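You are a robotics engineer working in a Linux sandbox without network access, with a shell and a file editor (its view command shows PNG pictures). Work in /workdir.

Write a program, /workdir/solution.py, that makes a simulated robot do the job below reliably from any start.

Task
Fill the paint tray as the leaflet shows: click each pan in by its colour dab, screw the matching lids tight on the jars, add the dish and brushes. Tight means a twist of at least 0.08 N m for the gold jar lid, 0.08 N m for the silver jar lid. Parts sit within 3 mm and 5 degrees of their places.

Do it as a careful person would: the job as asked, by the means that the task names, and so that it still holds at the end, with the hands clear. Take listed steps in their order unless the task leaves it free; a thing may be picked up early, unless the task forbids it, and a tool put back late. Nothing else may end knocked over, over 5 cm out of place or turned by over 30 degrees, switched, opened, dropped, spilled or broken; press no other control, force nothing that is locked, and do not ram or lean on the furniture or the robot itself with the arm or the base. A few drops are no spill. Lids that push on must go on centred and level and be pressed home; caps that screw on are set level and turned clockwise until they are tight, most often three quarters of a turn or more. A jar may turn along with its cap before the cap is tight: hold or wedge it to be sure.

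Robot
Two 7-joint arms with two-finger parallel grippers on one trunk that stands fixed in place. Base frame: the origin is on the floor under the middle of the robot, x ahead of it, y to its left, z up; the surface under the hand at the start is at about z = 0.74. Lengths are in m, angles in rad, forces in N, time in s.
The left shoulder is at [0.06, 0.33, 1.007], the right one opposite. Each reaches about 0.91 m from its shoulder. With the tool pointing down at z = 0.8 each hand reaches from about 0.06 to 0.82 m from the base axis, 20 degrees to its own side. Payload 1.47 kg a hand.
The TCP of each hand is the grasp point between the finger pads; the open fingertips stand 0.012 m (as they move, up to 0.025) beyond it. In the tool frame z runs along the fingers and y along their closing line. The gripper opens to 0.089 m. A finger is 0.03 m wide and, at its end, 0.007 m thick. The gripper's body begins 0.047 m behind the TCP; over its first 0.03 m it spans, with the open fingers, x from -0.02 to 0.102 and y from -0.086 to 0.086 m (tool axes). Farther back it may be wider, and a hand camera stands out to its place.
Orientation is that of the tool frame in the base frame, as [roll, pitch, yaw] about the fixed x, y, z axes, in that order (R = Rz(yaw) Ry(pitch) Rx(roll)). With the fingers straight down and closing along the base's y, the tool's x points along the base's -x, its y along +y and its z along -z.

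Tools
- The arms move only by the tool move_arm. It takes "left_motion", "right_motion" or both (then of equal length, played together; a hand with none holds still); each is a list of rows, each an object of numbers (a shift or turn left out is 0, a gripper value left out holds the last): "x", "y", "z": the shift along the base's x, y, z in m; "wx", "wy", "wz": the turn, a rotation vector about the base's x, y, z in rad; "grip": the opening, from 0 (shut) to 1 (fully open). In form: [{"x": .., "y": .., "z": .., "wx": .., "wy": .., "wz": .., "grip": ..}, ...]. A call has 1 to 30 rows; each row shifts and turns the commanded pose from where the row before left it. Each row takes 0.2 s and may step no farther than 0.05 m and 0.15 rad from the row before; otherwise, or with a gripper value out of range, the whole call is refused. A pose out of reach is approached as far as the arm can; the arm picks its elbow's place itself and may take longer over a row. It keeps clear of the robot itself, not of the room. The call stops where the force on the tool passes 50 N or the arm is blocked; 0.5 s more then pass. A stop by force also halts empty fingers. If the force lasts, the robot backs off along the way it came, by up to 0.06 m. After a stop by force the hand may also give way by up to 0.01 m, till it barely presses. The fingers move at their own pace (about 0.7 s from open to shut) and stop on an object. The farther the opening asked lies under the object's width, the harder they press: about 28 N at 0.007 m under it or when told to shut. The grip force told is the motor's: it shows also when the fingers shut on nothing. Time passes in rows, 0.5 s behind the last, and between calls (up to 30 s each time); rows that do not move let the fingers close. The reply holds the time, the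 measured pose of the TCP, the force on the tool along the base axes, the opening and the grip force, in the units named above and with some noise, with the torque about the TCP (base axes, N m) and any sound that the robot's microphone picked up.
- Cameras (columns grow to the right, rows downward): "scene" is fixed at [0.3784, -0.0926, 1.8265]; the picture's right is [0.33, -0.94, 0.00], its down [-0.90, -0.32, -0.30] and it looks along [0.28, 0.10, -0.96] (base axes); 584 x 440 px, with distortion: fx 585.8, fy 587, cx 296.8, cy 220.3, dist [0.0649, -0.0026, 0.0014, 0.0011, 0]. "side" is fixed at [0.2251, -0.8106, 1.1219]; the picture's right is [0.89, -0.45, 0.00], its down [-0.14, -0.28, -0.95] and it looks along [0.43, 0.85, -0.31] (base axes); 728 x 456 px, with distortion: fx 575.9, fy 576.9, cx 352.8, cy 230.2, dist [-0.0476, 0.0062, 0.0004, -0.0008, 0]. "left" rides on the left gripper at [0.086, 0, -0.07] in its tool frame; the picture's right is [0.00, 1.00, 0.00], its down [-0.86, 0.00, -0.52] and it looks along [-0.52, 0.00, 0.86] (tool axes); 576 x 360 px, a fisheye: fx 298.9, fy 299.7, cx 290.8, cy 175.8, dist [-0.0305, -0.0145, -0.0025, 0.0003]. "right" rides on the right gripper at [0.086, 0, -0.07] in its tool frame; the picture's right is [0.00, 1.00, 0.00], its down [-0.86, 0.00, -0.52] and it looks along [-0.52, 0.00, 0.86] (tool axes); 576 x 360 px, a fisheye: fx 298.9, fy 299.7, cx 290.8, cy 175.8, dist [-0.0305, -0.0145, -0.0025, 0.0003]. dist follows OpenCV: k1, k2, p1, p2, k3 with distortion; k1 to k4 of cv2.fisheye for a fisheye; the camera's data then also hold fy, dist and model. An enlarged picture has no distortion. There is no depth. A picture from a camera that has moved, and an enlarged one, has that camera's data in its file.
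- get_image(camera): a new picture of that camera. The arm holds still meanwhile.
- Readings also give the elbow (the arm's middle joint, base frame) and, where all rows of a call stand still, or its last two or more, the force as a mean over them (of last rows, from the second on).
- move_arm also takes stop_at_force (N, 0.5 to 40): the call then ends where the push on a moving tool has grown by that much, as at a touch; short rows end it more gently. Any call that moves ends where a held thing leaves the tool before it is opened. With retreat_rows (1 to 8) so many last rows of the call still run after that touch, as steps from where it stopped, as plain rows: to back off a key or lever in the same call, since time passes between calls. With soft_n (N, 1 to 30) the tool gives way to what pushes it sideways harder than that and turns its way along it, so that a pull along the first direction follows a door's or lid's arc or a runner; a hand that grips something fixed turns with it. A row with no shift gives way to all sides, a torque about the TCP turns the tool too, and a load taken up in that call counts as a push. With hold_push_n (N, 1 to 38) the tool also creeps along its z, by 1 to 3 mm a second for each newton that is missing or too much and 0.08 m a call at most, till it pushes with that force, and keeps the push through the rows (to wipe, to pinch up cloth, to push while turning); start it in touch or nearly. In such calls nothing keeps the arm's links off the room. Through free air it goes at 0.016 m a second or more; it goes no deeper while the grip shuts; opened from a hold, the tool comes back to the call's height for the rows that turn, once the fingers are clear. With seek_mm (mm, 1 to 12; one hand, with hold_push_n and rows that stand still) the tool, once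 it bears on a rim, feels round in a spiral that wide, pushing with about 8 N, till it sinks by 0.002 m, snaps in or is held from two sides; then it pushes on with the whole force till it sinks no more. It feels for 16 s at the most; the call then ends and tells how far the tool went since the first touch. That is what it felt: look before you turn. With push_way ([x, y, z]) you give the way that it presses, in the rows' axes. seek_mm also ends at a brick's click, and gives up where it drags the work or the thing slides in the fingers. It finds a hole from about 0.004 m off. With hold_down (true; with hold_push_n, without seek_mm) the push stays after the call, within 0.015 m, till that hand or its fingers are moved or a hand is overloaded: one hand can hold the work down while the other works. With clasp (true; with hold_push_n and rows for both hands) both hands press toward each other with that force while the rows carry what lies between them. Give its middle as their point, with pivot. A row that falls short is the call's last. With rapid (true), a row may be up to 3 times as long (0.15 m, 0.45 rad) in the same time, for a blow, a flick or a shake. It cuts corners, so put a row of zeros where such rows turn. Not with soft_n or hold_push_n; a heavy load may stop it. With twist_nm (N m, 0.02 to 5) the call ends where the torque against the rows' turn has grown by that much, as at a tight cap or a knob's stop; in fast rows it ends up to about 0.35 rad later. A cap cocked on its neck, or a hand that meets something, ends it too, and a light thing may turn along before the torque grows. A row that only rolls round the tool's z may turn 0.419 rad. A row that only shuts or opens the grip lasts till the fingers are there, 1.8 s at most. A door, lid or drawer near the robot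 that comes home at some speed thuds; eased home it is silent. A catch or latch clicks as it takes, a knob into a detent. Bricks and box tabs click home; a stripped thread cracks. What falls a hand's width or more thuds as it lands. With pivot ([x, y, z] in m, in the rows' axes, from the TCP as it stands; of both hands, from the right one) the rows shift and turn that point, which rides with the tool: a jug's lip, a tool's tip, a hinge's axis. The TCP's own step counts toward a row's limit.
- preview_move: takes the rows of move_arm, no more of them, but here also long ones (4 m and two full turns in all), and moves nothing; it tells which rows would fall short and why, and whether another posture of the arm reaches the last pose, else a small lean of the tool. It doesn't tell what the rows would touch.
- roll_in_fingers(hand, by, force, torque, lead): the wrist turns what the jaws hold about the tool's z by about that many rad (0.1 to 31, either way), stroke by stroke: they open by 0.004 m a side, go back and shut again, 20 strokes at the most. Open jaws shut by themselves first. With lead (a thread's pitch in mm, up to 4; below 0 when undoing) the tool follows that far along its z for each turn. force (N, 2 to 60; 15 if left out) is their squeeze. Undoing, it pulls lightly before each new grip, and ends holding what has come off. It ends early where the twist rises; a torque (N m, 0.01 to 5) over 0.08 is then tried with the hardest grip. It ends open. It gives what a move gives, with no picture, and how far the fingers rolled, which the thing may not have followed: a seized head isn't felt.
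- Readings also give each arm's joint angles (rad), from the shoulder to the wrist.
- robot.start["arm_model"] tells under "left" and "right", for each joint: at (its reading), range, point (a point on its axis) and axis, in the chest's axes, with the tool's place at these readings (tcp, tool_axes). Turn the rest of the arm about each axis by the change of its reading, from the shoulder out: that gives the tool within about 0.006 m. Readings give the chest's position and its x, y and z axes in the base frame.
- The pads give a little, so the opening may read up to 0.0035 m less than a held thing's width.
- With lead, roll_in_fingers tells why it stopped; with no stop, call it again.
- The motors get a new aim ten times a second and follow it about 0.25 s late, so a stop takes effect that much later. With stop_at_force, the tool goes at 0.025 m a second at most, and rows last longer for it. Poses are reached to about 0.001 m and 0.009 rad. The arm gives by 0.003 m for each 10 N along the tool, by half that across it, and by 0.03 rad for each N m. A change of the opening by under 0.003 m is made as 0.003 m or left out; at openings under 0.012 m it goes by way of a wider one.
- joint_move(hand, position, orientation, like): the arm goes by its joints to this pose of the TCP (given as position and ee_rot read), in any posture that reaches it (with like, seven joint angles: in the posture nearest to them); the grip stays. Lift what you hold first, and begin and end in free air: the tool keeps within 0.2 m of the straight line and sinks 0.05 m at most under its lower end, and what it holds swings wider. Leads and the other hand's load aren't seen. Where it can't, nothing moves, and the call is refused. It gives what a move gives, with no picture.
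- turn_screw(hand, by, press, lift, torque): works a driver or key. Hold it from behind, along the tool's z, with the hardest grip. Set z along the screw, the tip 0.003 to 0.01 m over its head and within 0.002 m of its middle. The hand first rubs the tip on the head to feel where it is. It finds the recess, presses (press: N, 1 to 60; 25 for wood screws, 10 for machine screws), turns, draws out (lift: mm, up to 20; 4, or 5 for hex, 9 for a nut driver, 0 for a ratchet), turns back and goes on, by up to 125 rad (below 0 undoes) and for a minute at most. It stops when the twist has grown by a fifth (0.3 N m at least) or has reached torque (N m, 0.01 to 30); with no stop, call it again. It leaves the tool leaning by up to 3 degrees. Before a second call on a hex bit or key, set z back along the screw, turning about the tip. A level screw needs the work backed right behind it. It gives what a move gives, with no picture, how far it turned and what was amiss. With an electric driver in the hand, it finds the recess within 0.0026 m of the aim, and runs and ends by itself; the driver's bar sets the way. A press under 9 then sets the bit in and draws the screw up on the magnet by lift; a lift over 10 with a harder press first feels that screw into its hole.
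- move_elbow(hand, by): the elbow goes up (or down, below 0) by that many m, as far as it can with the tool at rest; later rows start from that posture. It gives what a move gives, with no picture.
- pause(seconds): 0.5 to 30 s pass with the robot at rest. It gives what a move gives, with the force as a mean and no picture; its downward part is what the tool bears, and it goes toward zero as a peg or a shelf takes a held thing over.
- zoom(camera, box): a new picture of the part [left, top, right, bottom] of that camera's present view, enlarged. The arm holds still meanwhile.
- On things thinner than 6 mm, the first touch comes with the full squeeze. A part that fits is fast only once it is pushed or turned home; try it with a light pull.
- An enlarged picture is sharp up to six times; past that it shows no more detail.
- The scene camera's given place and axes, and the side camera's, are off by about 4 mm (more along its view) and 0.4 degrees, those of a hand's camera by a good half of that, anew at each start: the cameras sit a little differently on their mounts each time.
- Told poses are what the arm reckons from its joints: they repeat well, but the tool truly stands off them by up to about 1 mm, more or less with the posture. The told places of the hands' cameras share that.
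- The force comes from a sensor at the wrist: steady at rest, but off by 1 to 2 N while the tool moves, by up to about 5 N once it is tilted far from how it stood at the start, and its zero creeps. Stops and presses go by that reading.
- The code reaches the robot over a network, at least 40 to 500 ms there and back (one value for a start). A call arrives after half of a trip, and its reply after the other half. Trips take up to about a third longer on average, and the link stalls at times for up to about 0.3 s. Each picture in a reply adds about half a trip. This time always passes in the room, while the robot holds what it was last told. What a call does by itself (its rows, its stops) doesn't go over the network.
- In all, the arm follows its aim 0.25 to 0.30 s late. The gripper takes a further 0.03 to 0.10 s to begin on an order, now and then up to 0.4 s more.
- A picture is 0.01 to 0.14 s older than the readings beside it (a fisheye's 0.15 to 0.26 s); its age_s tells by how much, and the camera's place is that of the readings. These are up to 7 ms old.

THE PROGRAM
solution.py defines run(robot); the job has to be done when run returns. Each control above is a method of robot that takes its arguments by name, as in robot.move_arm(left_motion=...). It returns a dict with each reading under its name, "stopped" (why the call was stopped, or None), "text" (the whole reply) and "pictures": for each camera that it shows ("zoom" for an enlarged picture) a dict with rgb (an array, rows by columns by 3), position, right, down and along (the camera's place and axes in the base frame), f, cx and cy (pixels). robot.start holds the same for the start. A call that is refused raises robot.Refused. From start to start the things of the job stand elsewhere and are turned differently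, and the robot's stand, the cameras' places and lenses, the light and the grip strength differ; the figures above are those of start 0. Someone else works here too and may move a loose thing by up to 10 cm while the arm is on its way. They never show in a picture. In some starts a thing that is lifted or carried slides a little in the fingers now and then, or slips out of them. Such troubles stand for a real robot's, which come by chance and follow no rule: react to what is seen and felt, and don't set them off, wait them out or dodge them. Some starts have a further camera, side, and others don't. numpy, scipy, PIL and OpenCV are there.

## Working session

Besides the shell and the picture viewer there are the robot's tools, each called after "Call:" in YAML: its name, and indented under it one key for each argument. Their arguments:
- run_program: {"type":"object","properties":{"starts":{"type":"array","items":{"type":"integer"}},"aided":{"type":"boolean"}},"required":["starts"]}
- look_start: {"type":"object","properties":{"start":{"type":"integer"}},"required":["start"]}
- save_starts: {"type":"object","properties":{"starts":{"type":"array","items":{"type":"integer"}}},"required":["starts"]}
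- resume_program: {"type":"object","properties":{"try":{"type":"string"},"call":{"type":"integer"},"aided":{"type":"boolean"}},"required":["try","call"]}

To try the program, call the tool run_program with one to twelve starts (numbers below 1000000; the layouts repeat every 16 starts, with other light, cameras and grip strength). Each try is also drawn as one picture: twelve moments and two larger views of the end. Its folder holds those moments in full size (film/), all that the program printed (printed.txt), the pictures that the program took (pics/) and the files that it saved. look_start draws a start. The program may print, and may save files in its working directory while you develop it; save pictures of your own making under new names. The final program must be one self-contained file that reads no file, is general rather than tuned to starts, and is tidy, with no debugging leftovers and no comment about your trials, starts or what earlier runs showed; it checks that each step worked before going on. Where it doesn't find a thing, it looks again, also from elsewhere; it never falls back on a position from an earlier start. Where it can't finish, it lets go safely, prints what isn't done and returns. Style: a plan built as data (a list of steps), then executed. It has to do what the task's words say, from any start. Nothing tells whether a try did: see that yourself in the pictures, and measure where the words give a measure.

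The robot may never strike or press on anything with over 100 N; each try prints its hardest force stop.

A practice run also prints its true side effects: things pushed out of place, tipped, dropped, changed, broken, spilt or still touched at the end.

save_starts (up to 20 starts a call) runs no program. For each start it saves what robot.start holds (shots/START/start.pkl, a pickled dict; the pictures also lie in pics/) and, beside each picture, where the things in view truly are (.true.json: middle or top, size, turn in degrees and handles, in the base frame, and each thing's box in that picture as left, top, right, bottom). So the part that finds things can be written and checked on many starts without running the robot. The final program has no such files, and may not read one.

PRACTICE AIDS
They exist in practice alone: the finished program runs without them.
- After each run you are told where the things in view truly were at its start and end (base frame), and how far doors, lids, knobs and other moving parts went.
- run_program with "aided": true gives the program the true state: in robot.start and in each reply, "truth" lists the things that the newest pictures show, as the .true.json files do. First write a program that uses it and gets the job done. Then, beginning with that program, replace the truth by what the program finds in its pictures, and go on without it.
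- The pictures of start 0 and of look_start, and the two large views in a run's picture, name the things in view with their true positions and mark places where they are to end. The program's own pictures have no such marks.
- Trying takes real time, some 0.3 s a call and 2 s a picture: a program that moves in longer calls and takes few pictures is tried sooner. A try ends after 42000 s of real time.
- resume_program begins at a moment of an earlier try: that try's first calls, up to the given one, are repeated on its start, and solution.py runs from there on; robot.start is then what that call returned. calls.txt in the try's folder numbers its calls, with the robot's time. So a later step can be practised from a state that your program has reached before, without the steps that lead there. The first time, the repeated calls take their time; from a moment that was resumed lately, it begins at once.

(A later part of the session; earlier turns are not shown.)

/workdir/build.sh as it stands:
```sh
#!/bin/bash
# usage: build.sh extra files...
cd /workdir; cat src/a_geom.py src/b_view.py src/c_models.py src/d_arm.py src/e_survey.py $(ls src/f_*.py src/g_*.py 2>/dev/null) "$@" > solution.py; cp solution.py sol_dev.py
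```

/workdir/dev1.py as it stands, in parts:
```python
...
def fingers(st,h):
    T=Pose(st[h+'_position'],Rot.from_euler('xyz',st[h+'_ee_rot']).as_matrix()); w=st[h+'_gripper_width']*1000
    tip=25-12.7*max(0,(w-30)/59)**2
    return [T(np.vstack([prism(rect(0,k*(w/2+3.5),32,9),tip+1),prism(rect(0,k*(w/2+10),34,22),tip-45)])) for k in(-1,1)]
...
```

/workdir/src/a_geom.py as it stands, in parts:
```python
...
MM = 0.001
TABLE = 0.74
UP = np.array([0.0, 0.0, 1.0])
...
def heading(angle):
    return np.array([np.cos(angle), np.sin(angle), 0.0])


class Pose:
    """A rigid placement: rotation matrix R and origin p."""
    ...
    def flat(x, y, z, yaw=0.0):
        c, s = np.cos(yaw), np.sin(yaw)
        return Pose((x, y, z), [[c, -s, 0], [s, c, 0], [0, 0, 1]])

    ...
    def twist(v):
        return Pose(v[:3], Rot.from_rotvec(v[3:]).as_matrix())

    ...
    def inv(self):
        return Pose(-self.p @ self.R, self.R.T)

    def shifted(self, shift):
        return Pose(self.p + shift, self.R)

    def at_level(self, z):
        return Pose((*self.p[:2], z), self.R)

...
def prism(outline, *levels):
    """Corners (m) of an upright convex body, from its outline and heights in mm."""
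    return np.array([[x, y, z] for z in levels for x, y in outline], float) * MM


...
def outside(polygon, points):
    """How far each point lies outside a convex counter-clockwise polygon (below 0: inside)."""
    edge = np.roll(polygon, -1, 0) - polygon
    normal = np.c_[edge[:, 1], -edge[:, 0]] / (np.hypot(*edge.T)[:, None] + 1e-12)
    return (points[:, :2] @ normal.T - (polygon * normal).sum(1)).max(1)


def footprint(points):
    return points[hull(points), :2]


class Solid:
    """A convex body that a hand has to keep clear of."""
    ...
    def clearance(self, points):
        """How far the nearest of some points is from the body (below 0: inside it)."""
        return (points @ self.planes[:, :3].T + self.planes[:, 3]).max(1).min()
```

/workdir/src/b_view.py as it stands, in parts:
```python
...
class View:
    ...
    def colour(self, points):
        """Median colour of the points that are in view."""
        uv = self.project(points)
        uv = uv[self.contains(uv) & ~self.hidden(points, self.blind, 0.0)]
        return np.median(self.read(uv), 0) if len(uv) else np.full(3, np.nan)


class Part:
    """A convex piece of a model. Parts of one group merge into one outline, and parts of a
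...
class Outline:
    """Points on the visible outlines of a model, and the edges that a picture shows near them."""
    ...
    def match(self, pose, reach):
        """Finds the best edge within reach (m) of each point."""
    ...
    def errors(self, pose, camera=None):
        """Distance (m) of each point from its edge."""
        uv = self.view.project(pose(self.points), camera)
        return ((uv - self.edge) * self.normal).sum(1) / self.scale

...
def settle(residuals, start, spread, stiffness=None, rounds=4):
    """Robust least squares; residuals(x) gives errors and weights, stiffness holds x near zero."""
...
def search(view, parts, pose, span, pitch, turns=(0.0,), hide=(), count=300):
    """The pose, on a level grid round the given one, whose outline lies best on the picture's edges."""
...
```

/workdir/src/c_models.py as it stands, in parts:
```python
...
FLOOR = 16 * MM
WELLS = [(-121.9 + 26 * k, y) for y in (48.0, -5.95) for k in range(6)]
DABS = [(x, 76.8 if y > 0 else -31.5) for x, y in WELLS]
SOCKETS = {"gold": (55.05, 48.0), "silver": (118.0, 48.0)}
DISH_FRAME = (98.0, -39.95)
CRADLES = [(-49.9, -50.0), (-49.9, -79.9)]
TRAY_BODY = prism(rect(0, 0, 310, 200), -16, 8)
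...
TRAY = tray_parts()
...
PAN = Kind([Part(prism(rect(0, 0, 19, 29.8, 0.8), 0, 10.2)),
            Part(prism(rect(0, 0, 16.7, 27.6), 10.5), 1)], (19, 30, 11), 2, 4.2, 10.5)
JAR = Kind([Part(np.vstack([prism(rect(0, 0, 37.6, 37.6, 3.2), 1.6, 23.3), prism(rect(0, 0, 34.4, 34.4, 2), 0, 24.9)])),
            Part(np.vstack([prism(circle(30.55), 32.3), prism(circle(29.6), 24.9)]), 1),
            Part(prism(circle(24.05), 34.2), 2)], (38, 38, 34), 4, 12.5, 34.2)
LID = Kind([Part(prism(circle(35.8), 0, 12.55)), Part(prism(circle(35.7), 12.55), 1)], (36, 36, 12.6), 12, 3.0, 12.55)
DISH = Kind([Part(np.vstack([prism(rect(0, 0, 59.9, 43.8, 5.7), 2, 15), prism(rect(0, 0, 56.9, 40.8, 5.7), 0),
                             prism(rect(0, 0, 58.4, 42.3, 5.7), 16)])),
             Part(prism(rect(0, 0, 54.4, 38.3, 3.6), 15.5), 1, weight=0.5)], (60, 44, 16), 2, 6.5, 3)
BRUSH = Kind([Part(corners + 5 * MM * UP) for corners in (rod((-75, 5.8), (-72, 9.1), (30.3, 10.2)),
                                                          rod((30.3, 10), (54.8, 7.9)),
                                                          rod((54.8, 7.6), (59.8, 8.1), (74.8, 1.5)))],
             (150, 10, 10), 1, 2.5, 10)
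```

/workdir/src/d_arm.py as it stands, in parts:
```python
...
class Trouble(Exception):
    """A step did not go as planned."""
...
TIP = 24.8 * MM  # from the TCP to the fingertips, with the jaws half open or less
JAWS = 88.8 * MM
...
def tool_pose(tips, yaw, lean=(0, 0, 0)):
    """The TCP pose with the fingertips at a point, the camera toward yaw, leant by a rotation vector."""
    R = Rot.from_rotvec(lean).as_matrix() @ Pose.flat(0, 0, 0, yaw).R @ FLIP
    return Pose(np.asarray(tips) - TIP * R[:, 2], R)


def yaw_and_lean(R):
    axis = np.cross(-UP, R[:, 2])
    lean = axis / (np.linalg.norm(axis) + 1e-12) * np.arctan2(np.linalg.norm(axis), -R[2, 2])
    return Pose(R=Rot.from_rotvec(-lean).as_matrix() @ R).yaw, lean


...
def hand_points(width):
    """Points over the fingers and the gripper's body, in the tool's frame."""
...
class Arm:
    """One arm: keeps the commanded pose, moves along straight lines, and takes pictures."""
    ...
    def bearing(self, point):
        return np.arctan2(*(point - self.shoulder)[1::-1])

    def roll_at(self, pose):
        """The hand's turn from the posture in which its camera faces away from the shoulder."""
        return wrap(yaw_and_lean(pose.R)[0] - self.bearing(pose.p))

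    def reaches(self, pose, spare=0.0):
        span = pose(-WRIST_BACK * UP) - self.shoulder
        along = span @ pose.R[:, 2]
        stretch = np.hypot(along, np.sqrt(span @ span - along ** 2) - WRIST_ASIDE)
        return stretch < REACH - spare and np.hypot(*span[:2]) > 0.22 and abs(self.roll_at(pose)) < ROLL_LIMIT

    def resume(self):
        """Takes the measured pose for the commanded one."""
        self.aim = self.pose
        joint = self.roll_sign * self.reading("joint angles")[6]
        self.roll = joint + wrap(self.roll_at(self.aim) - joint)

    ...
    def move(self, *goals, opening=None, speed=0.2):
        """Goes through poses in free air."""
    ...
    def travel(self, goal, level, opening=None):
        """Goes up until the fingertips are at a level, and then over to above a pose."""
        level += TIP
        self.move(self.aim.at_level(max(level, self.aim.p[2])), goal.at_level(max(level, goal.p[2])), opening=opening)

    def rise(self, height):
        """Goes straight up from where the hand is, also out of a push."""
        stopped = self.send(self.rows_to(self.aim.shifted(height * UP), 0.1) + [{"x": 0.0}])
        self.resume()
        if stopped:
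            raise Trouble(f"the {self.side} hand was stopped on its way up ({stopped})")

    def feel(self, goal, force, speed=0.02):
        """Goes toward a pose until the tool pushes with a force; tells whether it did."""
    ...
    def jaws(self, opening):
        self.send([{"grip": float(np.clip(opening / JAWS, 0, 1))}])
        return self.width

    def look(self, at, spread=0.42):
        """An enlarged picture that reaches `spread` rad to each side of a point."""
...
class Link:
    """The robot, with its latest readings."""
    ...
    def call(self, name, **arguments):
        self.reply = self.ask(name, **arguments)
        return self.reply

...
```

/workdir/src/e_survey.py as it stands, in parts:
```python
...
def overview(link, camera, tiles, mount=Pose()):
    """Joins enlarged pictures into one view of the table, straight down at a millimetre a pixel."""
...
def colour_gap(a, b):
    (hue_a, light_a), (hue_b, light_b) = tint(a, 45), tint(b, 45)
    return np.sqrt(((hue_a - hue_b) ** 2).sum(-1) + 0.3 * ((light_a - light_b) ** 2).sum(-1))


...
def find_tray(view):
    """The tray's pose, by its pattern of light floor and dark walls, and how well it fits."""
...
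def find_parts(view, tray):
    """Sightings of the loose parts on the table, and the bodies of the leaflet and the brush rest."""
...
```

```bash
cd /workdir && cat > src/f_plan.py <<'E'
# ---------------------------------------------------------------- the plan

Step = namedtuple("Step", "action name kind place shade")  # shade: a colour, or the dab that shows it
Grip = namedtuple("Grip", "hold spin width cost upright")

PAN_NAMES = "white yellow orange red pink purple blue teal green brown grey black".split()
METALS = {"gold": (170, 130, 35), "silver": (150, 150, 150)}
LID_SEAT, CRADLE_SEAT = 25.2, 6.3
SLACK = 6 * MM  # between an open finger and the part that it is about to take
DAB_FACE = prism([(x, y) for x in (-6, -3, 0, 3, 6) for y in (-2, 0, 2)], 0)


def on_tray(x, y, z=0.0):
    return Pose(np.array([x, y, z]) * MM)


def make_plan():
    """The leaflet's steps, in its order."""
    plan = [Step("click", f"{name} pan", PAN, on_tray(*well), on_tray(*dab))
            for name, well, dab in zip(PAN_NAMES, WELLS, DABS)]
    plan += [Step("seat", f"{metal} jar", JAR, on_tray(*SOCKETS[metal]), METALS[metal]) for metal in METALS]
    plan += [Step("screw", f"{metal} lid", LID, on_tray(*SOCKETS[metal], LID_SEAT), METALS[metal]) for metal in METALS]
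    plan += [Step("seat", "dish", DISH, on_tray(*DISH_FRAME), None)]
    plan += [Step("seat", f"{name} brush", BRUSH, on_tray(*cradle, CRADLE_SEAT), None)
             for name, cradle in zip(("first", "second"), CRADLES)]
    return plan


def make_grips(kind):
    """Ways to hold a part. A leaning hand reaches farther, but only to fetch the part nearer."""
    count, grips = {LID: 12, BRUSH: 2}.get(kind, 4), []
    for k in range(count):
        yaw = 2 * np.pi * k / count
        ahead, aside = heading(yaw), heading(yaw + np.pi / 2)
        width = kind.size[0 if count == 4 and k % 2 else 1]
        cost = 0.0 if width == kind.size[1] else 1.0
        for shift in (0, 2 * MM, -2 * MM) if kind is PAN else (0,):
            hold = tool_pose(shift * ahead + kind.tips * UP, yaw)
            grips.append(Grip(hold, Pose(), width, cost + abs(shift) * 10, True))
        if kind is BRUSH:
            for lean in (-0.25, -0.12, 0.12, 0.25):
                spin = Pose(5 * MM * UP) * Pose.twist([0, 0, 0, lean, 0, 0]) * Pose(-5 * MM * UP)
                grips.append(Grip(hold, spin, width, cost + 3 * abs(lean), True))
            continue
        for lean in np.arange(0.15, 1.0, 0.1):
            tips = min(10.5, 17.5 * np.sin(lean)) * MM * ahead + max(kind.tips, (1.5 + 15 * np.sin(lean)) * MM) * UP
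            grips.append(Grip(tool_pose(tips, yaw, -lean * aside), Pose(), width, cost / 2 + 4 * lean, False))
    return grips


GRIPS = {kind: make_grips(kind) for kind in (PAN, JAR, LID, DISH, BRUSH)}
TRAY_SOLID = Solid(TRAY_BODY)
WALL_GRIPS = [tool_pose(np.array([x, y, 2.5]) * MM, yaw + k * np.pi) for k in (0, 1) for x, y, yaw in
              ((98, -96.5, 0), (-57, 96.5, 0), (-151.5, 21, np.pi / 2), (151.5, -5, np.pi / 2))]


class Bench:
    """What is known of the table, and which ways of working it allows."""

    def __init__(self, plan, arms):
        self.plan, self.arms = plan, arms
        self.tray = None
        self.lying = {}  # the poses of loose parts, by name
        self.placed = set()
        self.fixtures = {}

    def take_in(self, view):
        """Reads an overview; returns the tray's pose in it, the parts not yet placed, and the fixtures."""
        tray, support = find_tray(view)
        if support < 0.45:
            raise Trouble("the tray is not in sight")
        sightings, fixtures = find_parts(view, tray)
        lying = {}
        for kind in GRIPS:
            steps = [step for step in self.plan if step.kind is kind and step.name not in self.placed]
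            seen = [sighting for sighting in sightings if sighting.kind is kind]
            if not steps or not seen:
                continue
            colours = np.array([view.colour(sighting.pose(kind.face)) for sighting in seen])
            cost = np.zeros((len(steps), len(seen))) + [0.4 * (1 - s.score) + 0.01 * s.pose.p[0] for s in seen]
            for row, step in zip(cost, steps):
                if step.shade is not None:
                    shade = view.colour(tray(step.shade(DAB_FACE))) if kind is PAN else step.shade
                    row += np.nan_to_num(colour_gap(shade, colours), nan=0.5)
            lying.update({steps[i].name: seen[j].pose for i, j in zip(*linear_sum_assignment(cost)) if cost[i, j] < 0.7})
        return tray, lying, fixtures

    def parts(self, but=None):
        """Pose and kind of each part whose whereabouts are known."""
        return [(self.tray * step.place if step.name in self.placed else self.lying[step.name], step.kind)
                for step in self.plan if step is not but and (step.name in self.placed or step.name in self.lying)]

    def bodies(self, but=None):
        return [pose(kind.corners) for pose, kind in self.parts(but)]

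    def clear_level(self):
        """A level above everything but the leaflet."""
        return max([TABLE + FLOOR + 14 * MM] + [pose.p[2] + kind.size[2] for pose, kind in self.parts()]) + 7 * MM

    def room(self, points, but=None, tray=True):
        """How far some points are from the nearest obstacle."""
        obstacles = [(pose, kind.solid) for pose, kind in self.parts(but) if np.linalg.norm(pose.p - points[0]) < 0.2]
        obstacles += [(Pose(), solid) for solid in self.fixtures.values() if not (but and but.kind is BRUSH)]
        obstacles += [(self.tray, TRAY_SOLID)] * tray
        return min([0.1] + [solid.clearance(pose.inv()(points)) for pose, solid in obstacles])

    def strain(self, arm, tool, width, step, tray=True):
        """A cost for bringing a hand down to a pose; infinite if it cannot get there."""
        if not (arm.reaches(tool) and arm.reaches(tool.at_level(TABLE + 0.11))):
            return np.inf
        room = self.room(tool(hand_points(width)), step, tray)
        if room < 0.8 * MM:
            return np.inf
        return 0.05 * arm.roll_at(tool) ** 2 + 2 * max(0.0, 1 - room / (4 * MM)) + 0.3 * (not arm.reaches(tool, 0.01))

    def ways_to_take(self, step, pose):
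        for arm in self.arms:
            for grip in GRIPS[step.kind]:
                strain = self.strain(arm, pose * grip.spin * grip.hold, grip.width + 2 * SLACK, step)
                if strain < np.inf:
                    yield strain + grip.cost, arm, grip

    def way_to_place(self, step, arm, grip):
        """The cost of placing a part with a grip, and the best of its like-looking places on the tray."""
        places = [step.place * Pose.flat(0, 0, 0, 2 * np.pi * k / step.kind.turns) for k in range(step.kind.turns)]
        return min(((self.strain(arm, self.tray * place * grip.hold, grip.width + 7 * MM, step, False), place)
                    for place in places), key=lambda way: way[0]) if grip.upright else (np.inf, None)

    def direct_way(self, step, pose):
        """The best arm, grip and place for bringing a part from a pose to the tray in one go, if any."""
        best = (np.inf, None)
        for cost, arm, grip in sorted(self.ways_to_take(step, pose), key=lambda way: way[0]):
            if cost < best[0]:
                strain, place = self.way_to_place(step, arm, grip)
                if cost + strain < best[0]:
                    best = (cost + strain, (arm, grip, place))
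        return best[1]

    def free_spot(self, step, arm, grip, start, onward=True):
        """A pose on the open table where an arm can set a part down, if need be one to place it from."""
        goal, half = (self.tray * step.place).p, np.linalg.norm(step.kind.size[:2]) / 2
        spots = [np.array([x, y, TABLE]) for x in np.arange(0.33, 0.76, 0.02) for y in np.arange(-0.5, 0.5, 0.02)]
        spots.sort(key=lambda spot: np.linalg.norm(spot - start) + np.linalg.norm(spot - goal) * (1.3 if onward else 0.3))
        for margin in (0.03, 0.012):
            for spot in spots:
                if self.room(spot[None] + 5 * MM * UP, step) < min(half, 0.04) + margin:
                    continue
                poses = [Pose.flat(*spot, arm.bearing(spot) + roll - yaw_and_lean(grip.hold.R)[0])
                         for roll in (0, 0.8, -0.8, 1.6, -1.6)]
                for pose in poses:
                    if (self.strain(arm, pose * grip.hold, grip.width + 2 * SLACK, step) < 0.3
                            and self.room(pose(step.kind.corners), step) > margin
                            and pose(step.kind.corners)[:, 0].min() > 0.3
                            and (not onward or self.direct_way(step, pose))):
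                        return pose
        raise Trouble(f"there is no free spot for the {step.name}")

    def workable(self, tray, spare):
        """Whether each open place of the tray at a pose is in some arm's reach and off the leaflet."""
        for step in self.plan:
            spot = (tray * step.place).p
            if step.name not in self.placed:
                if not any(arm.reaches(tool_pose((*spot[:2], TABLE + 0.085), arm.bearing(spot)), spare) for arm in self.arms):
                    return False
                if "leaflet" in self.fixtures and self.fixtures["leaflet"].clearance(np.array([[*spot[:2], TABLE]])) < 0.055:
                    return False
        return True

    def tray_shift(self):
        """A short way to slide the tray that makes it workable and keeps it off other things."""
        shifts = [np.array([x, y, 0]) for x in np.arange(-0.2, 0.001, 0.01) for y in np.arange(-0.15, 0.151, 0.01)]
        others = [pose(kind.corners) for pose, kind in self.parts() if pose.p[2] < TABLE + FLOOR - 2 * MM]
        others = np.vstack(others + [solid.corners for solid in self.fixtures.values()] + [[0, 0, 0]])

        def cost(shift):
            swept = footprint(np.vstack([self.tray(TRAY_BODY), self.tray(TRAY_BODY) + shift]))
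            return np.linalg.norm(shift) + 3 * max(0.0, 0.015 - outside(swept, others).min())

        shifts = [shift for shift in shifts if (self.tray(TRAY_BODY) + shift)[:, 0].min() > 0.28]
        for shift in sorted(shifts, key=cost):
            if self.workable(self.tray.shifted(shift), 0.008):
                return shift
        raise Trouble("there is no room to bring the tray within reach")


E
cat > src/g_job.py <<'E'
# ---------------------------------------------------------------- the work

TRIES = 6
CLICK_FORCE = 34
LID_TORQUE, LID_PITCH = 0.18, 3.0
LID_START = 4.4 * MM  # how far a lid stands above its seat before it is turned
Load = namedtuple("Load", "step arm grip held")  # held: the part's pose in the tool's frame


def fit_in_hand(view, arm, kind, held, free):
    """Fits a held part along some of the tool's axes; returns its pose in the tool's frame and its support."""
    parts = [Part(part.corners @ held.R.T, part.group, weight=part.weight) for part in kind.parts]
    pose, support = fit(view, parts, arm.pose * Pose(held.p), free, (2.5, 1.2, 0.6), step=0.6 * MM)
    return arm.pose.inv() * pose * Pose(R=held.R), support


class Job:
    """Carries out a plan, step by step."""

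    def __init__(self, robot, plan):
        self.link = Link(robot)
        self.arms = [Arm(self.link, side) for side in ("left", "right")]
        self.plan, self.bench = plan, Bench(plan, self.arms)
        self.busy = set(self.arms)  # the arms that are over the table
        self.load = None
        self.known = False  # whether the bench is as last surveyed

    # -- getting about

    def park(self, arm):
        if arm in self.busy:
            side = np.sign(arm.shoulder[1])
            arm.travel(tool_pose([0.22, 0.52 * side, 1.05], -0.5 * side), TABLE + 0.12)
            self.busy.remove(arm)

    def bring(self, arm, goal, level, opening=None):
        """Takes a hand to above a pose, once the other is out of its way."""
        for other in self.arms:
            if other is not arm:
                self.park(other)
        self.busy.add(arm)
        arm.travel(goal, level, opening)

    def carry(self, goal):
        """Takes the load to above a pose of the tool, just clear of everything."""
        step, arm, grip, _ = self.load
        self.bring(arm, goal, self.bench.clear_level() + grip.hold(TIP * UP)[2])

    # -- looking

    def survey(self):
        """Finds the tray and the loose parts, with the scene camera and, for what that misses, with the hands'."""
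        bench = self.bench
        for arm in self.arms:
            self.park(arm)
        self.known, bench.lying = False, {}
        for arm in (None, *self.arms):
            try:
                tray, lying, fixtures = bench.take_in(self.overlook(arm))
            except Trouble:
                continue
            if not self.known:
                bench.tray, self.known = tray, True
            shift = bench.tray * tray.inv()
            bench.lying = {**{name: shift * pose for name, pose in lying.items()}, **bench.lying}
            bench.fixtures = {**bench.fixtures, **{name: Solid(shift(body)) for name, body in fixtures.items()}}
            if len(bench.lying) + len(bench.placed) == len(self.plan):
                break
        if not self.known:
            raise Trouble("the tray was not found")
        self.known = False
        self.align()
        self.known = True

    def overlook(self, arm):
        if arm is None:
            return overview(self.link, "scene", 8)
        self.bring(arm, tool_pose([0.6, 0.75 * arm.shoulder[1], 1.1], 0.0, (0, -0.45, 0)), 1.0, JAWS)
        return overview(self.link, arm.side, 4, arm.mount or Pose())

    def view_tray(self, arm, roll, height, span):
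        """Looks at the tray with the hand rolled; returns the view and the tray's pose in it."""
        bench = self.bench
        for back in np.arange(0.03, 0.4, 0.02):
            spot = bench.tray.p - back * heading(arm.bearing(bench.tray.p))
            tool = tool_pose((*spot[:2], TABLE + height), arm.bearing(spot) + roll)
            if arm.reaches(tool, 0.02) and bench.room(tool(hand_points(JAWS))) > 0.02:
                break
        self.bring(arm, tool, TABLE + height, JAWS)
        if arm.aim.p[2] > tool.p[2] + MM:
            arm.move(tool)
        view = arm.look((bench.tray.p + spot) / 2, 0.6)
        return view, self.find_tray_near(view, span)

    def find_tray_near(self, view, span, hide=()):
        hide = [*self.bench.bodies(), *hide]
        pose = search(view, TRAY, self.bench.tray, span, max(MM, span / 12), hide=hide)[0]
        pose, support = fit(view, TRAY, pose, reaches=(4, 2.5, 1.2, 0.6), hide=hide)
        if support < 0.55:
            raise Trouble("the tray is not where it was")
        return pose

    def align(self):
        """Moves the survey's findings to where a hand's camera sees the tray."""
        bench, seen = self.bench, self.bench.tray
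        arms = sorted(self.arms, key=lambda arm: np.linalg.norm(arm.shoulder - seen.p))
        for arm in arms[::-1]:
            if arm.mount is None:
                self.calibrate(arm)
            elif arm is arms[0]:
                bench.tray = self.view_tray(arm, 0.0, 0.14, 0.024)[1]
        shift = bench.tray * seen.inv()
        bench.lying = {name: shift * pose for name, pose in bench.lying.items()}
        bench.fixtures = {name: Solid(shift(solid.corners)) for name, solid in bench.fixtures.items()}

    def calibrate(self, arm):
        """Finds how a hand's camera sits on its mount, from views of the tray with the hand turned."""
        bench, outlines = self.bench, []
        for roll, height in ((0.0, 0.16), (2.2, 0.085), (0.8, 0.11), (-0.8, 0.085), (-2.2, 0.1)):
            view, pose = self.view_tray(arm, roll, height, 0.012 if outlines else 0.024)
            if not outlines:
                bench.tray = pose
            pose = fit(view, TRAY, pose, (0, 1, 2, 5), (2, 1), bench.bodies())[0]
            pose = fit(view, TRAY, pose, range(6), (0.8, 0.5), bench.bodies())[0]
            outlines.append(Outline(view, TRAY, pose, bench.bodies()))
            outlines[-1].match(pose, 0.4 * MM)

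        def residuals(x):
            tray, mount = bench.tray * Pose.flat(x[6], x[7], 0, x[8]), Pose.twist(x[:6])
            return (np.concatenate([outline.errors(tray, outline.view.told * mount) for outline in outlines]),
                    np.concatenate([outline.strength for outline in outlines]))

        x = np.zeros(9)
        for spread in (10, 2, 0.4):
            x = settle(residuals, x, spread * MM)
        if np.percentile(np.abs(residuals(x)[0]), 70) > 0.6 * MM:
            raise Trouble("the views of the tray do not agree")
        arm.mount, bench.tray = Pose.twist(x[:6]), bench.tray * Pose.flat(x[6], x[7], 0, x[8])

    def locate(self, arm, step):
        """The exact pose of a loose part under a hand."""
        kind, guess = step.kind, self.bench.lying[step.name]
        view = arm.look(guess.p, 0.6 if kind is BRUSH else 0.42)
        turns = np.radians([-8, -4, 0, 4, 8]) if 5 in kind.free else [0.0]
        pose = search(view, kind.parts, guess, 14 * MM, MM, turns, count=120)[0]
        pose, support = fit(view, kind.parts, pose, kind.free, (2, 1.2, 0.6), step=0.7 * MM)
        if support < 0.45:
            raise Trouble(f"the {step.name} is not where it was")
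        self.bench.lying[step.name] = pose
        return pose

    def sits_right(self, view, step, within):
        """Whether a view shows a part in its place."""
        place = self.bench.tray * step.place
        hide = [body for body in self.bench.bodies(step) if body[:, 2].max() > place.p[2] + step.kind.size[2] - MM]
        pose, support = fit(view, step.kind.parts, place, step.kind.free, (2.5, 1.2, 0.7), hide, 0.7 * MM)
        error = place.inv() * pose
        return support > 0.4 and np.linalg.norm(error.p) < within and abs(error.yaw) < np.radians(4)

    # -- handling

    def take(self, step, arm, grip):
        """Picks a part up and measures how it sits between the fingers."""
        bench, kind = self.bench, step.kind
        tool = bench.lying[step.name] * grip.spin * grip.hold
        level = max(bench.clear_level() + 15 * MM * np.sin(tool.lean), tool(TIP * UP)[2] + 0.03)
        self.bring(arm, tool, level, grip.width + 2 * SLACK)
        if arm.aim.p[2] > level + TIP + 0.01:
            arm.move(tool.at_level(level + TIP))
        pose = self.locate(arm, step) * grip.spin
        tool = pose * grip.hold
        arm.move(tool.at_level(arm.aim.p[2]))
        if arm.feel(tool, 4):
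            raise Trouble(f"a finger met something at the {step.name}")
        width = arm.jaws(0)
        if abs(width - grip.width) > 2.5 * MM:
            raise Trouble(f"the fingers did not close on the {step.name} as they should")
        held = Pose(arm.pose.inv()(pose.p) * [1, 0, 1], grip.hold.R.T)
        held = fit_in_hand(arm.look(pose.p), arm, kind, held, (0,))[0]
        self.load = Load(step, arm, grip, held)
        del bench.lying[step.name]

    def let_go(self, slack):
        """Opens the fingers and lifts them clear."""
        step, arm, grip, held = self.load
        pose = arm.pose * held
        arm.jaws(grip.width + 2 * slack)
        self.load = None
        arm.rise(step.kind.size[2] + 0.02)
        return pose

    def set_down(self, spot):
        """Puts the load on the table."""
        step, arm, grip, held = self.load
        tool = spot * grip.hold
        self.carry(tool)
        arm.feel(tool.shifted(0.012 * UP), 4) or arm.feel(tool.shifted(-4 * MM * UP), 3, 0.01)
        if arm.pose.p[2] > tool.p[2] + 0.012:
            raise Trouble(f"something is in the way of the {step.name}")
        pose = self.let_go(SLACK)
        self.bench.lying[step.name] = Pose.flat(*pose.p[:2], TABLE, pose.yaw)

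    def relay(self, step):
        """Moves a part to where an arm can take it to its place."""
        bench = self.bench
        start = bench.lying[step.name]
        ways = list(bench.ways_to_take(step, start))
        if not ways:
            raise Trouble(f"no hand can get at the {step.name}")
        _, arm, grip = min(ways, key=lambda way: way[0])
        spot = bench.free_spot(step, arm, grip, start.p)
        self.take(step, arm, grip)
        self.set_down(spot)

    def slide_tray(self):
        """Draws the tray nearer by its wall."""
        bench = self.bench
        shift = bench.tray_shift()

        def cost(way):
            arm, hold = way
            tool = bench.tray * hold
            strain = sum(bench.strain(arm, tool.shifted(k * shift), 0.017, None, False) for k in (0, 1))
            return strain + 10 * abs(np.cross(tool.p - bench.tray.p, shift)[2]) / np.linalg.norm(shift)

        arm, hold = way = min(((arm, hold) for arm in self.arms for hold in WALL_GRIPS), key=cost)
        if cost(way) == np.inf:
            raise Trouble("no hand can get at the tray's wall")
        self.bring(arm, bench.tray * hold, bench.clear_level() + 0.02, 0.017)
        arm.move((bench.tray * hold).at_level(bench.clear_level() + 0.02 + TIP))
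        bench.tray = self.find_tray_near(arm.look((bench.tray * hold)(TIP * UP), 0.6), 8 * MM)
        arm.move((bench.tray * hold).at_level(arm.aim.p[2]))
        if arm.feel(bench.tray * hold, 4) or abs(arm.jaws(0) - 7 * MM) > 2.5 * MM:
            raise Trouble("the fingers did not get hold of the tray's wall")
        arm.feel(arm.aim.shifted(shift * (1 + 3 * MM / np.linalg.norm(shift))), 25)
        arm.jaws(0.017)
        arm.rise(0.05)
        self.known = False

    def aim_load(self, place):
        """Looks at the load and the tray; returns the tool's pose that has the load in its place."""
        step, arm, grip, held = self.load
        view = arm.look((arm.pose(held.p) + (self.bench.tray * place).p) / 2, 0.6 if step.kind is BRUSH else 0.5)
        now, support = fit_in_hand(view, arm, step.kind, held, (0, 4))
        slid = now * Pose(-held.R.T @ held.p, held.R.T)
        if support < 0.4 or abs(now.p[0] - held.p[0]) > 0.8 * MM or slid.lean > 0.08:
            raise Trouble(f"the {step.name} has slid in the fingers")
        self.bench.tray = self.find_tray_near(view, 6 * MM, [(arm.pose * held)(step.kind.corners)])
        return self.bench.tray * place * held.inv()

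    def lower(self, place, rest, force):
        """Lets the load down into its place, where it should come to rest at a height over its seat."""
        step, arm, grip, _ = self.load
        for _ in range(3):
            goal = self.aim_load(place)
            above = goal.shifted((rest + (12 if step.kind in (JAR, BRUSH) else 6) * MM) * UP)
            arm.move(above.at_level(arm.aim.p[2]))
            if not arm.feel(above, 4):
                miss = (above.p - arm.pose.p) * [1, 1, 0]
                if np.linalg.norm(miss) > 0.4 * MM:
                    arm.move(arm.aim.shifted(0.7 * miss))
                arm.feel(arm.aim.at_level(goal.p[2] + rest - 4 * MM), force, 0.01)
            height = arm.pose.p[2] - goal.p[2]
            if height < rest + 2.2 * MM:
                return height
            arm.rise(0.015)
        raise Trouble(f"the {step.name} does not go into its place")

    # -- the actions of the plan

    def click(self, place):
        step, arm, grip, _ = self.load
        self.lower(place, 1.3 * MM, 3)
        reply = self.link.call("move_arm", **{f"{arm.side}_motion": [{"x": 0.0}] * 5}, hold_push_n=CLICK_FORCE, seek_mm=2)
        self.let_go(3.5 * MM)
        if "snap" not in reply["text"]:
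            raise Trouble(f"the {step.name} did not click")

    def seat(self, place):
        self.lower(place, 0.0, 6)
        self.let_go(4 * MM)

    def screw(self, place):
        step, arm, grip, _ = self.load
        self.lower(place, LID_START, 3)
        turned = 0.0
        while turned < 20:
            reply = self.link.call("roll_in_fingers", hand=arm.side, by=12.0, force=25, torque=LID_TORQUE, lead=LID_PITCH)
            turned += reply["fingers rolled"]
            if reply["stopped"]:
                break
        arm.resume()
        self.let_go(SLACK)
        if "torque asked for" not in str(reply["stopped"]) or turned < 4:
            raise Trouble(f"the {step.name} did not run tight")

    # -- carrying out the plan

    def perform(self, step):
        bench = self.bench
        if not self.known or step.name not in bench.lying:
            self.survey()
        if not bench.workable(bench.tray, 0.0):
            self.slide_tray()
            self.survey()
        if step.name not in bench.lying:
            raise Trouble(f"the {step.name} was not found")
        way = bench.direct_way(step, bench.lying[step.name])
        if way is None:
            self.relay(step)
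            way = bench.direct_way(step, bench.lying[step.name])
        if way is None:
            raise Trouble(f"no hand can bring the {step.name} to its place")
        arm, grip, place = way
        self.take(step, arm, grip)
        self.carry(bench.tray * place * grip.hold)
        getattr(self, step.action)(place)
        bench.placed.add(step.name)
        view = arm.look((bench.tray * place).p, 0.6)
        bench.tray = self.find_tray_near(view, 6 * MM)
        if not self.sits_right(view, step, 2.5 * MM):
            bench.placed.remove(step.name)
            raise Trouble(f"the {step.name} does not sit right")

    def recover(self):
        """Frees the hands after a trouble, so that the table can be surveyed anew."""
        self.known = False
        if self.load and self.load.arm.width < self.load.grip.width / 2:
            self.load = None
        for arm in self.busy:
            if not self.load:
                arm.jaws(arm.width + 2 * SLACK)
            arm.rise(0.03)
        if self.load:
            step, arm, grip, _ = self.load
            self.set_down(self.bench.free_spot(step, arm, grip, arm.pose.p, onward=False))

    def attempt(self, step):
        for _ in range(TRIES):
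            try:
                return self.perform(step)
            except Trouble as trouble:
                print(f"{step.name}: {trouble}")
            try:
                self.recover()
            except Trouble as trouble:
                print(f"{step.name}: {trouble}")

    def execute(self):
        for step in self.plan:
            self.attempt(step)
        for arm in self.arms:
            self.park(arm)
        print("not done:", [step.name for step in self.plan if step.name not in self.bench.placed])


def run(robot):
    Job(robot, make_plan()).execute()
E
cat > src/devlog.py <<'E'


import pickle, time, functools
_LOG = open('log.txt', 'w'); _PICS = []
def log(*a): _print(*a, file=_LOG, flush=True)
_print = print
def print(*a): _print(*a); log('PRINT', *a)
_call = Link.call; _picture = Link.picture; _N = [0]
def _c(self, name, **k):
    _N[0] += 1
    try: r = _call(self, name, **k)
    except Trouble as e: log('REFUSED', e); raise
    h = 'left' if 'left_motion' in k or k.get('hand') == 'left' else 'right'
    extra = [l for l in r['text'].split('\n') if not l.startswith(('left_', 'right_', 'clock', 'chest', 'left joints', 'right joints', 'stops so far', 'truth'))]
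    log('  c%d %.1f %s %s n=%d %s' % (_N[0], r['clock'], name[:4], h[0], len(k.get(h + '_motion', [])), ' '.join('%s=%s' % (a[:5], b) for a, b in k.items() if 'motion' not in a and a != 'hand')),
        r[h + '_position'], np.round(np.r_[yaw_and_lean(Rot.from_euler('xyz', r[h + '_ee_rot']).as_matrix())[0], Pose(R=Rot.from_euler('xyz', r[h + '_ee_rot']).as_matrix()).lean], 3), 'F', r[h + '_ft_force'], 'w', r[h + '_gripper_width'], r[h + '_grip_force'], 'j7 %.1f el %.2f' % (r[h + '_joint angles'][6], r[h + '_elbow'][2]), *[e.replace('the force on the tool changed by as much as was asked','FORCE').replace("; the commanded pose now lies on the row's line, as far along as the tool got",'').replace('stopped in row','stop') for e in extra])
    return r
def _p(self, camera, box=None):
    _N[0] += 1
    p = _picture(self, camera, box); log('  c%d pic %s' % (_N[0], camera))
    q = dict(p); q['cam'] = camera; q['state'] = {k: v for k, v in self.reply.items() if k not in ('pictures', 'text', 'arm_model')}
    q['rgb'] = cv2.imencode('.jpg', np.ascontiguousarray(p['rgb']), [1, 95])[1]; q['n'] = _N[0]; q['mounts'] = {a.side: (a.mount.p, a.mount.R) for a in _JOB[0].arms if a.mount} if _JOB else {}
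    with open('pics.pkl', 'ab') as f: pickle.dump(q, f)
    return p
Link.call = _c; Link.picture = _p
_JOB = []
def _fmt(x):
    if isinstance(x, Pose): return '<%.1f %.1f %.1f|%.1f %.1f>' % (*(x.p / MM), np.degrees(x.yaw), np.degrees(x.lean))
    if isinstance(x, Step): return x.name
    if isinstance(x, Arm): return x.side
    if isinstance(x, Grip): return 'grip%s' % _fmt(x.hold)
    if isinstance(x, (float, np.floating)): return '%.4f' % x
    if isinstance(x, (bool, np.bool_, int, str)): return str(x)
    if isinstance(x, tuple) and len(x) < 5: return '(' + ' '.join(filter(None, map(_fmt, x))) + ')'
    if isinstance(x, np.ndarray) and x.size < 4: return str(x.round(4))
    return ''
def _trace(owner, name, before=False):
    f = owner[name] if isinstance(owner, dict) else getattr(owner, name)
    def g(*a, **k):
        if a and isinstance(a[0], Job): _JOB[:] = [a[0]]
        if before: log(name.upper(), *filter(None, map(_fmt, a)))
        t = time.time(); r = f(*a, **k)
        if not before: log(name, *filter(None, map(_fmt, a[:2])), '->', _fmt(r), '[%.0fs]' % (time.time() - t) if time.time() - t > 8 else '')
        return r
    if isinstance(owner, dict): owner[name] = g
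    else: setattr(owner, name, g)
for _n in ('perform', 'survey', 'take', 'relay', 'set_down', 'recover', 'slide_tray'): _trace(Job, _n, True)
for _n in ('lower', 'sits_right'): _trace(Job, _n)
for _n in ('free_spot', 'tray_shift'): _trace(Bench, _n)
_trace(globals(), 'fit_in_hand')
_fit = fit; _DEPTH = [0]
def fit(view, parts, pose, *a, **k):
    r = _fit(view, parts, pose, *a, **k)
    import sys
    who = sys._getframe(1).f_code.co_name
    if who in ('find_tray_near', 'locate', 'sits_right', 'find_tray'): log('   fit', who, _fmt(r[0]), 'moved', _fmt(pose.inv() * r[0]) if who == 'sits_right' else '', '%.2f' % r[1])
    return r
_cal = Job.calibrate
def _calibrate(self, arm): _cal(self, arm); log('mount', arm.side, _fmt(arm.mount), 'tray', _fmt(self.bench.tray))
Job.calibrate = _calibrate
E
./build.sh src/devlog.py
```

```text
(no output)
```

Call:
run_program:
  starts: [0]

```text
start 0: the program ran to its end; ended at 2870 s after 1616 calls; force stops 0; side effects: none; picture: runs/016_start0/film.png
truly, at the start (base frame, m): paint tray middle [0.594, 0.064, 0.755], turned -14.0 degrees; gold wax jar middle [0.613, -0.283, 0.757], turned -38.0 degrees; silver wax jar middle [0.561, -0.186, 0.757], turned -102.0 degrees; mixing dish middle [0.619, -0.393, 0.748], turned -113.0 degrees; blue paintbrush middle [0.739, -0.24, 0.756], turned -90.0 degrees; blue paintbrush middle [0.781, -0.24, 0.756], turned -90.0 degrees; white paint pan middle [0.681, 0.463, 0.746], turned 61.0 degrees; yellow paint pan middle [0.606, 0.416, 0.746], turned 44.0 degrees; orange paint pan middle [0.652, 0.339, 0.746], turned 5.0 degrees; red paint pan middle [0.645, 0.233, 0.746], turned 12.0 degrees; pink paint pan middle [0.841, 0.321, 0.746], turned 113.0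 degrees; purple paint pan middle [0.487, 0.299, 0.746], turned -77.0 degrees; blue paint pan middle [0.699, 0.293, 0.746], turned 175.0 degrees; teal paint pan middle [0.576, 0.324, 0.746], turned 56.0 degrees; green paint pan middle [0.724, 0.231, 0.746], turned 59.0 degrees; brown paint pan middle [0.545, 0.384, 0.746], turned -144.0 degrees
truly, at the end (base frame, m): paint tray middle [0.594, 0.064, 0.755], turned -14.0 degrees; gold wax jar middle [0.613, -0.283, 0.757], turned -38.0 degrees; silver wax jar middle [0.561, -0.186, 0.757], turned -102.0 degrees; mixing dish middle [0.619, -0.393, 0.748], turned -113.0 degrees; blue paintbrush middle [0.739, -0.24, 0.756], turned -90.0 degrees; blue paintbrush middle [0.781, -0.24, 0.756], turned -90.0 degrees; white paint pan middle [0.681, 0.463, 0.746], turned 61.0 degrees; yellow paint pan middle [0.606, 0.416, 0.746], turned 44.0 degrees; orange paint pan middle [0.652, 0.339, 0.746], turned 5.0 degrees; red paint pan middle [0.645, 0.233, 0.746], turned 12.0 degrees; pink paint pan middle [0.841, 0.321, 0.746], turned 113.0 degrees; purple paint pan middle [0.487, 0.299, 0.746], turned -77.0 degrees; blue paint pan middle [0.699, 0.293, 0.746], turned 175.0 degrees; teal paint pan middle [0.576, 0.324, 0.746], turned 56.0 degrees; green paint pan middle [0.724, 0.231, 0.746], turned 59.0 degrees; brown paint pan middle [0.545, 0.384, 0.746], turned -144.0 degrees
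ere it was
brown pan: the tray is not where it was
brown pan: the tray is not where it was
grey pan: the tray is not where it was
grey pan: the tray is not where it was
grey pan: the tray is not where it was
grey pan: the tray is not where it was
grey pan: the tray is not where it was
grey pan: the tray is not where it was
black pan: the tray is not where it was
black pan: the tray is not where it was
black pan: the tray is not where it was
black pan: the tray is not where it was
black pan: the tray is not where it was
black pan: the tray is not where it was
gold jar: the tray is not where it was
gold jar: the tray is not where it was
gold jar: the tray is not where it was
gold jar: the tray is not where it was
gold jar: the tray is not where it was
gold jar: the tray is not where it was
silver jar: the tray is not where it was
silver jar: the tray is not where it was
silver jar: the tray is not where it was
silver jar: the tray is not where it was
silver jar: the tray is not where it was
silver jar: the tray is not where it was
gold lid: the tray is not where it was
gold lid: the tray is not where it was
gold lid: the tray is not where it was
gold lid: the tray is not where it was
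gold lid: the tray is not where it was
gold lid: the tray is not where it was
silver lid: the tray is not where it was
silver lid: the tray is not where it was
silver lid: the tray is not where it was
silver lid: the tray is not where it was
silver lid: the tray is not where it was
silver lid: the tray is not where it was
dish: the tray is not where it was
dish: the tray is not where it was
dish: the tray is not where it was
dish: the tray is not where it was
dish: the tray is not where it was
dish: the tray is not where it was
first brush: the tray is not where it was
first brush: the tray is not where it was
first brush: the tray is not where it was
first brush: the tray is not where it was
first brush: the tray is not where it was
first brush: the tray is not where it was
second brush: the tray is not where it was
second brush: the tray is not where it was
second brush: the tray is not where it was
second brush: the tray is not where it was
second brush: the tray is not where it was
second brush: the tray is not where it was
not done: ['white pan', 'yellow pan', 'orange pan', 'red pan', 'pink pan', 'purple pan', 'blue pan', 'teal pan', 'green pan', 'brown pan', 'grey pan', 'black pan', 'gold jar', 'silver jar', 'gold lid', 'silver lid', 'dish', 'first brush', 'second brush']
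```

```bash
cd /workdir; head -40 runs/016_start0/log.txt | cut -c1-220
```

```text
PERFORM white pan
SURVEY
  c1 6.7 move l n=30  [0.2465, 0.4958, 1.0705] [-0.089  0.003] F [-0.3, -0.3, 0.1] w 0.0888 0.1 j7 -0.5 el 1.24
  c2 8.4 move l n=5  [0.2214, 0.5193, 1.075] [-0.501  0.005] F [-0.1, -0.2, 0.3] w 0.0888 0.0 j7 -0.9 el 1.22
  c3 14.3 move r n=26  [0.2191, -0.5206, 1.0738] [0.503 0.005] F [0.1, 0.0, 0.1] w 0.0888 0.1 j7 -1.1 el 1.24
  c4 pic scene
  c5 pic scene
  c6 pic scene
  c7 pic scene
  c8 pic scene
  c9 pic scene
  c10 pic scene
   fit find_tray <604.4 66.7 756.0|-14.0 0.0> moved  0.83
  c11 25.4 move r n=20  [0.5793, 0.0481, 0.9241] [0.628 0.004] F [-0.2, 0.0, 0.0] w 0.0888 0.1 j7 0.1 el 1.20
  c12 pic right
   fit find_tray_near <590.8 62.4 756.0|-14.2 0.0> moved  0.55
  c13 30.6 move r n=18  [0.5672, 0.0436, 0.8488] [2.839e+00 2.000e-03] F [-0.2, -0.1, 0.4] w 0.0888 0.1 j7 -1.9 el 1.18
  c14 pic right
   fit find_tray_near <597.4 61.8 756.0|-14.1 0.0> moved  0.76
  c15 34.9 move r n=13  [0.5671, 0.0432, 0.8743] [1.435 0.002] F [0.1, 0.2, 0.5] w 0.0888 0.0 j7 -0.6 el 1.20
  c16 pic right
   fit find_tray_near <592.9 60.8 756.0|-14.0 0.0> moved  0.70
  c17 39.6 move r n=14  [0.5673, 0.0435, 0.8491] [-0.169  0.005] F [-0.1, 0.0, 0.2] w 0.0888 0.2 j7 0.9 el 1.20
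  c18 pic right
   fit find_tray_near <590.7 65.8 756.0|-13.9 0.0> moved  0.57
  c19 43.5 move r n=12  [0.5675, 0.0428, 0.8641] [-1.564  0.003] F [-0.1, -0.2, 0.2] w 0.0888 0.1 j7 2.2 el 1.21
  c20 pic right
   fit find_tray_near <595.2 67.5 756.0|-14.0 0.0> moved  0.65
mount right <4.2 -3.3 -0.4|2.2 1.1> tray <595.2 62.5 756.0|-16.5 0.0>
  c21 50.9 move r n=28  [0.2203, -0.5214, 1.0741] [0.499 0.002] F [-0.2, -0.1, 0.2] w 0.0888 0.1 j7 -0.7 el 1.19
  c22 55.1 move l n=17  [0.5697, 0.0757, 0.9253] [-0.464  0.005] F [0.0, 0.3, 0.1] w 0.0888 0.0 j7 0.0 el 1.26
  c23 pic left
   fit find_tray_near <593.3 63.5 756.0|-14.1 0.0> moved  0.72
  c24 60.3 move l n=18  [0.5678, 0.0773, 0.8504] [1.736 0.004] F [-0.1, -0.2, -0.2] w 0.0888 0.0 j7 2.1 el 1.25
  c25 pic left
   fit find_tray_near <595.4 63.6 756.0|-14.1 0.0> moved  0.53
PRINT white pan: the tray is not where it was
RECOVER
  c26 61.8 move l n=1  [0.5682, 0.0769, 0.8505] [1.735 0.003] F [0.0, -0.5, -0.2] w 0.0888 0.1 j7 2.1 el 1.25
  c27 63.1 move l n=3  [0.5683, 0.0772, 0.8802] [1.735 0.003] F [-0.2, -0.1, 0.1] w 0.0888 0.1 j7 2.1 el 1.25
```

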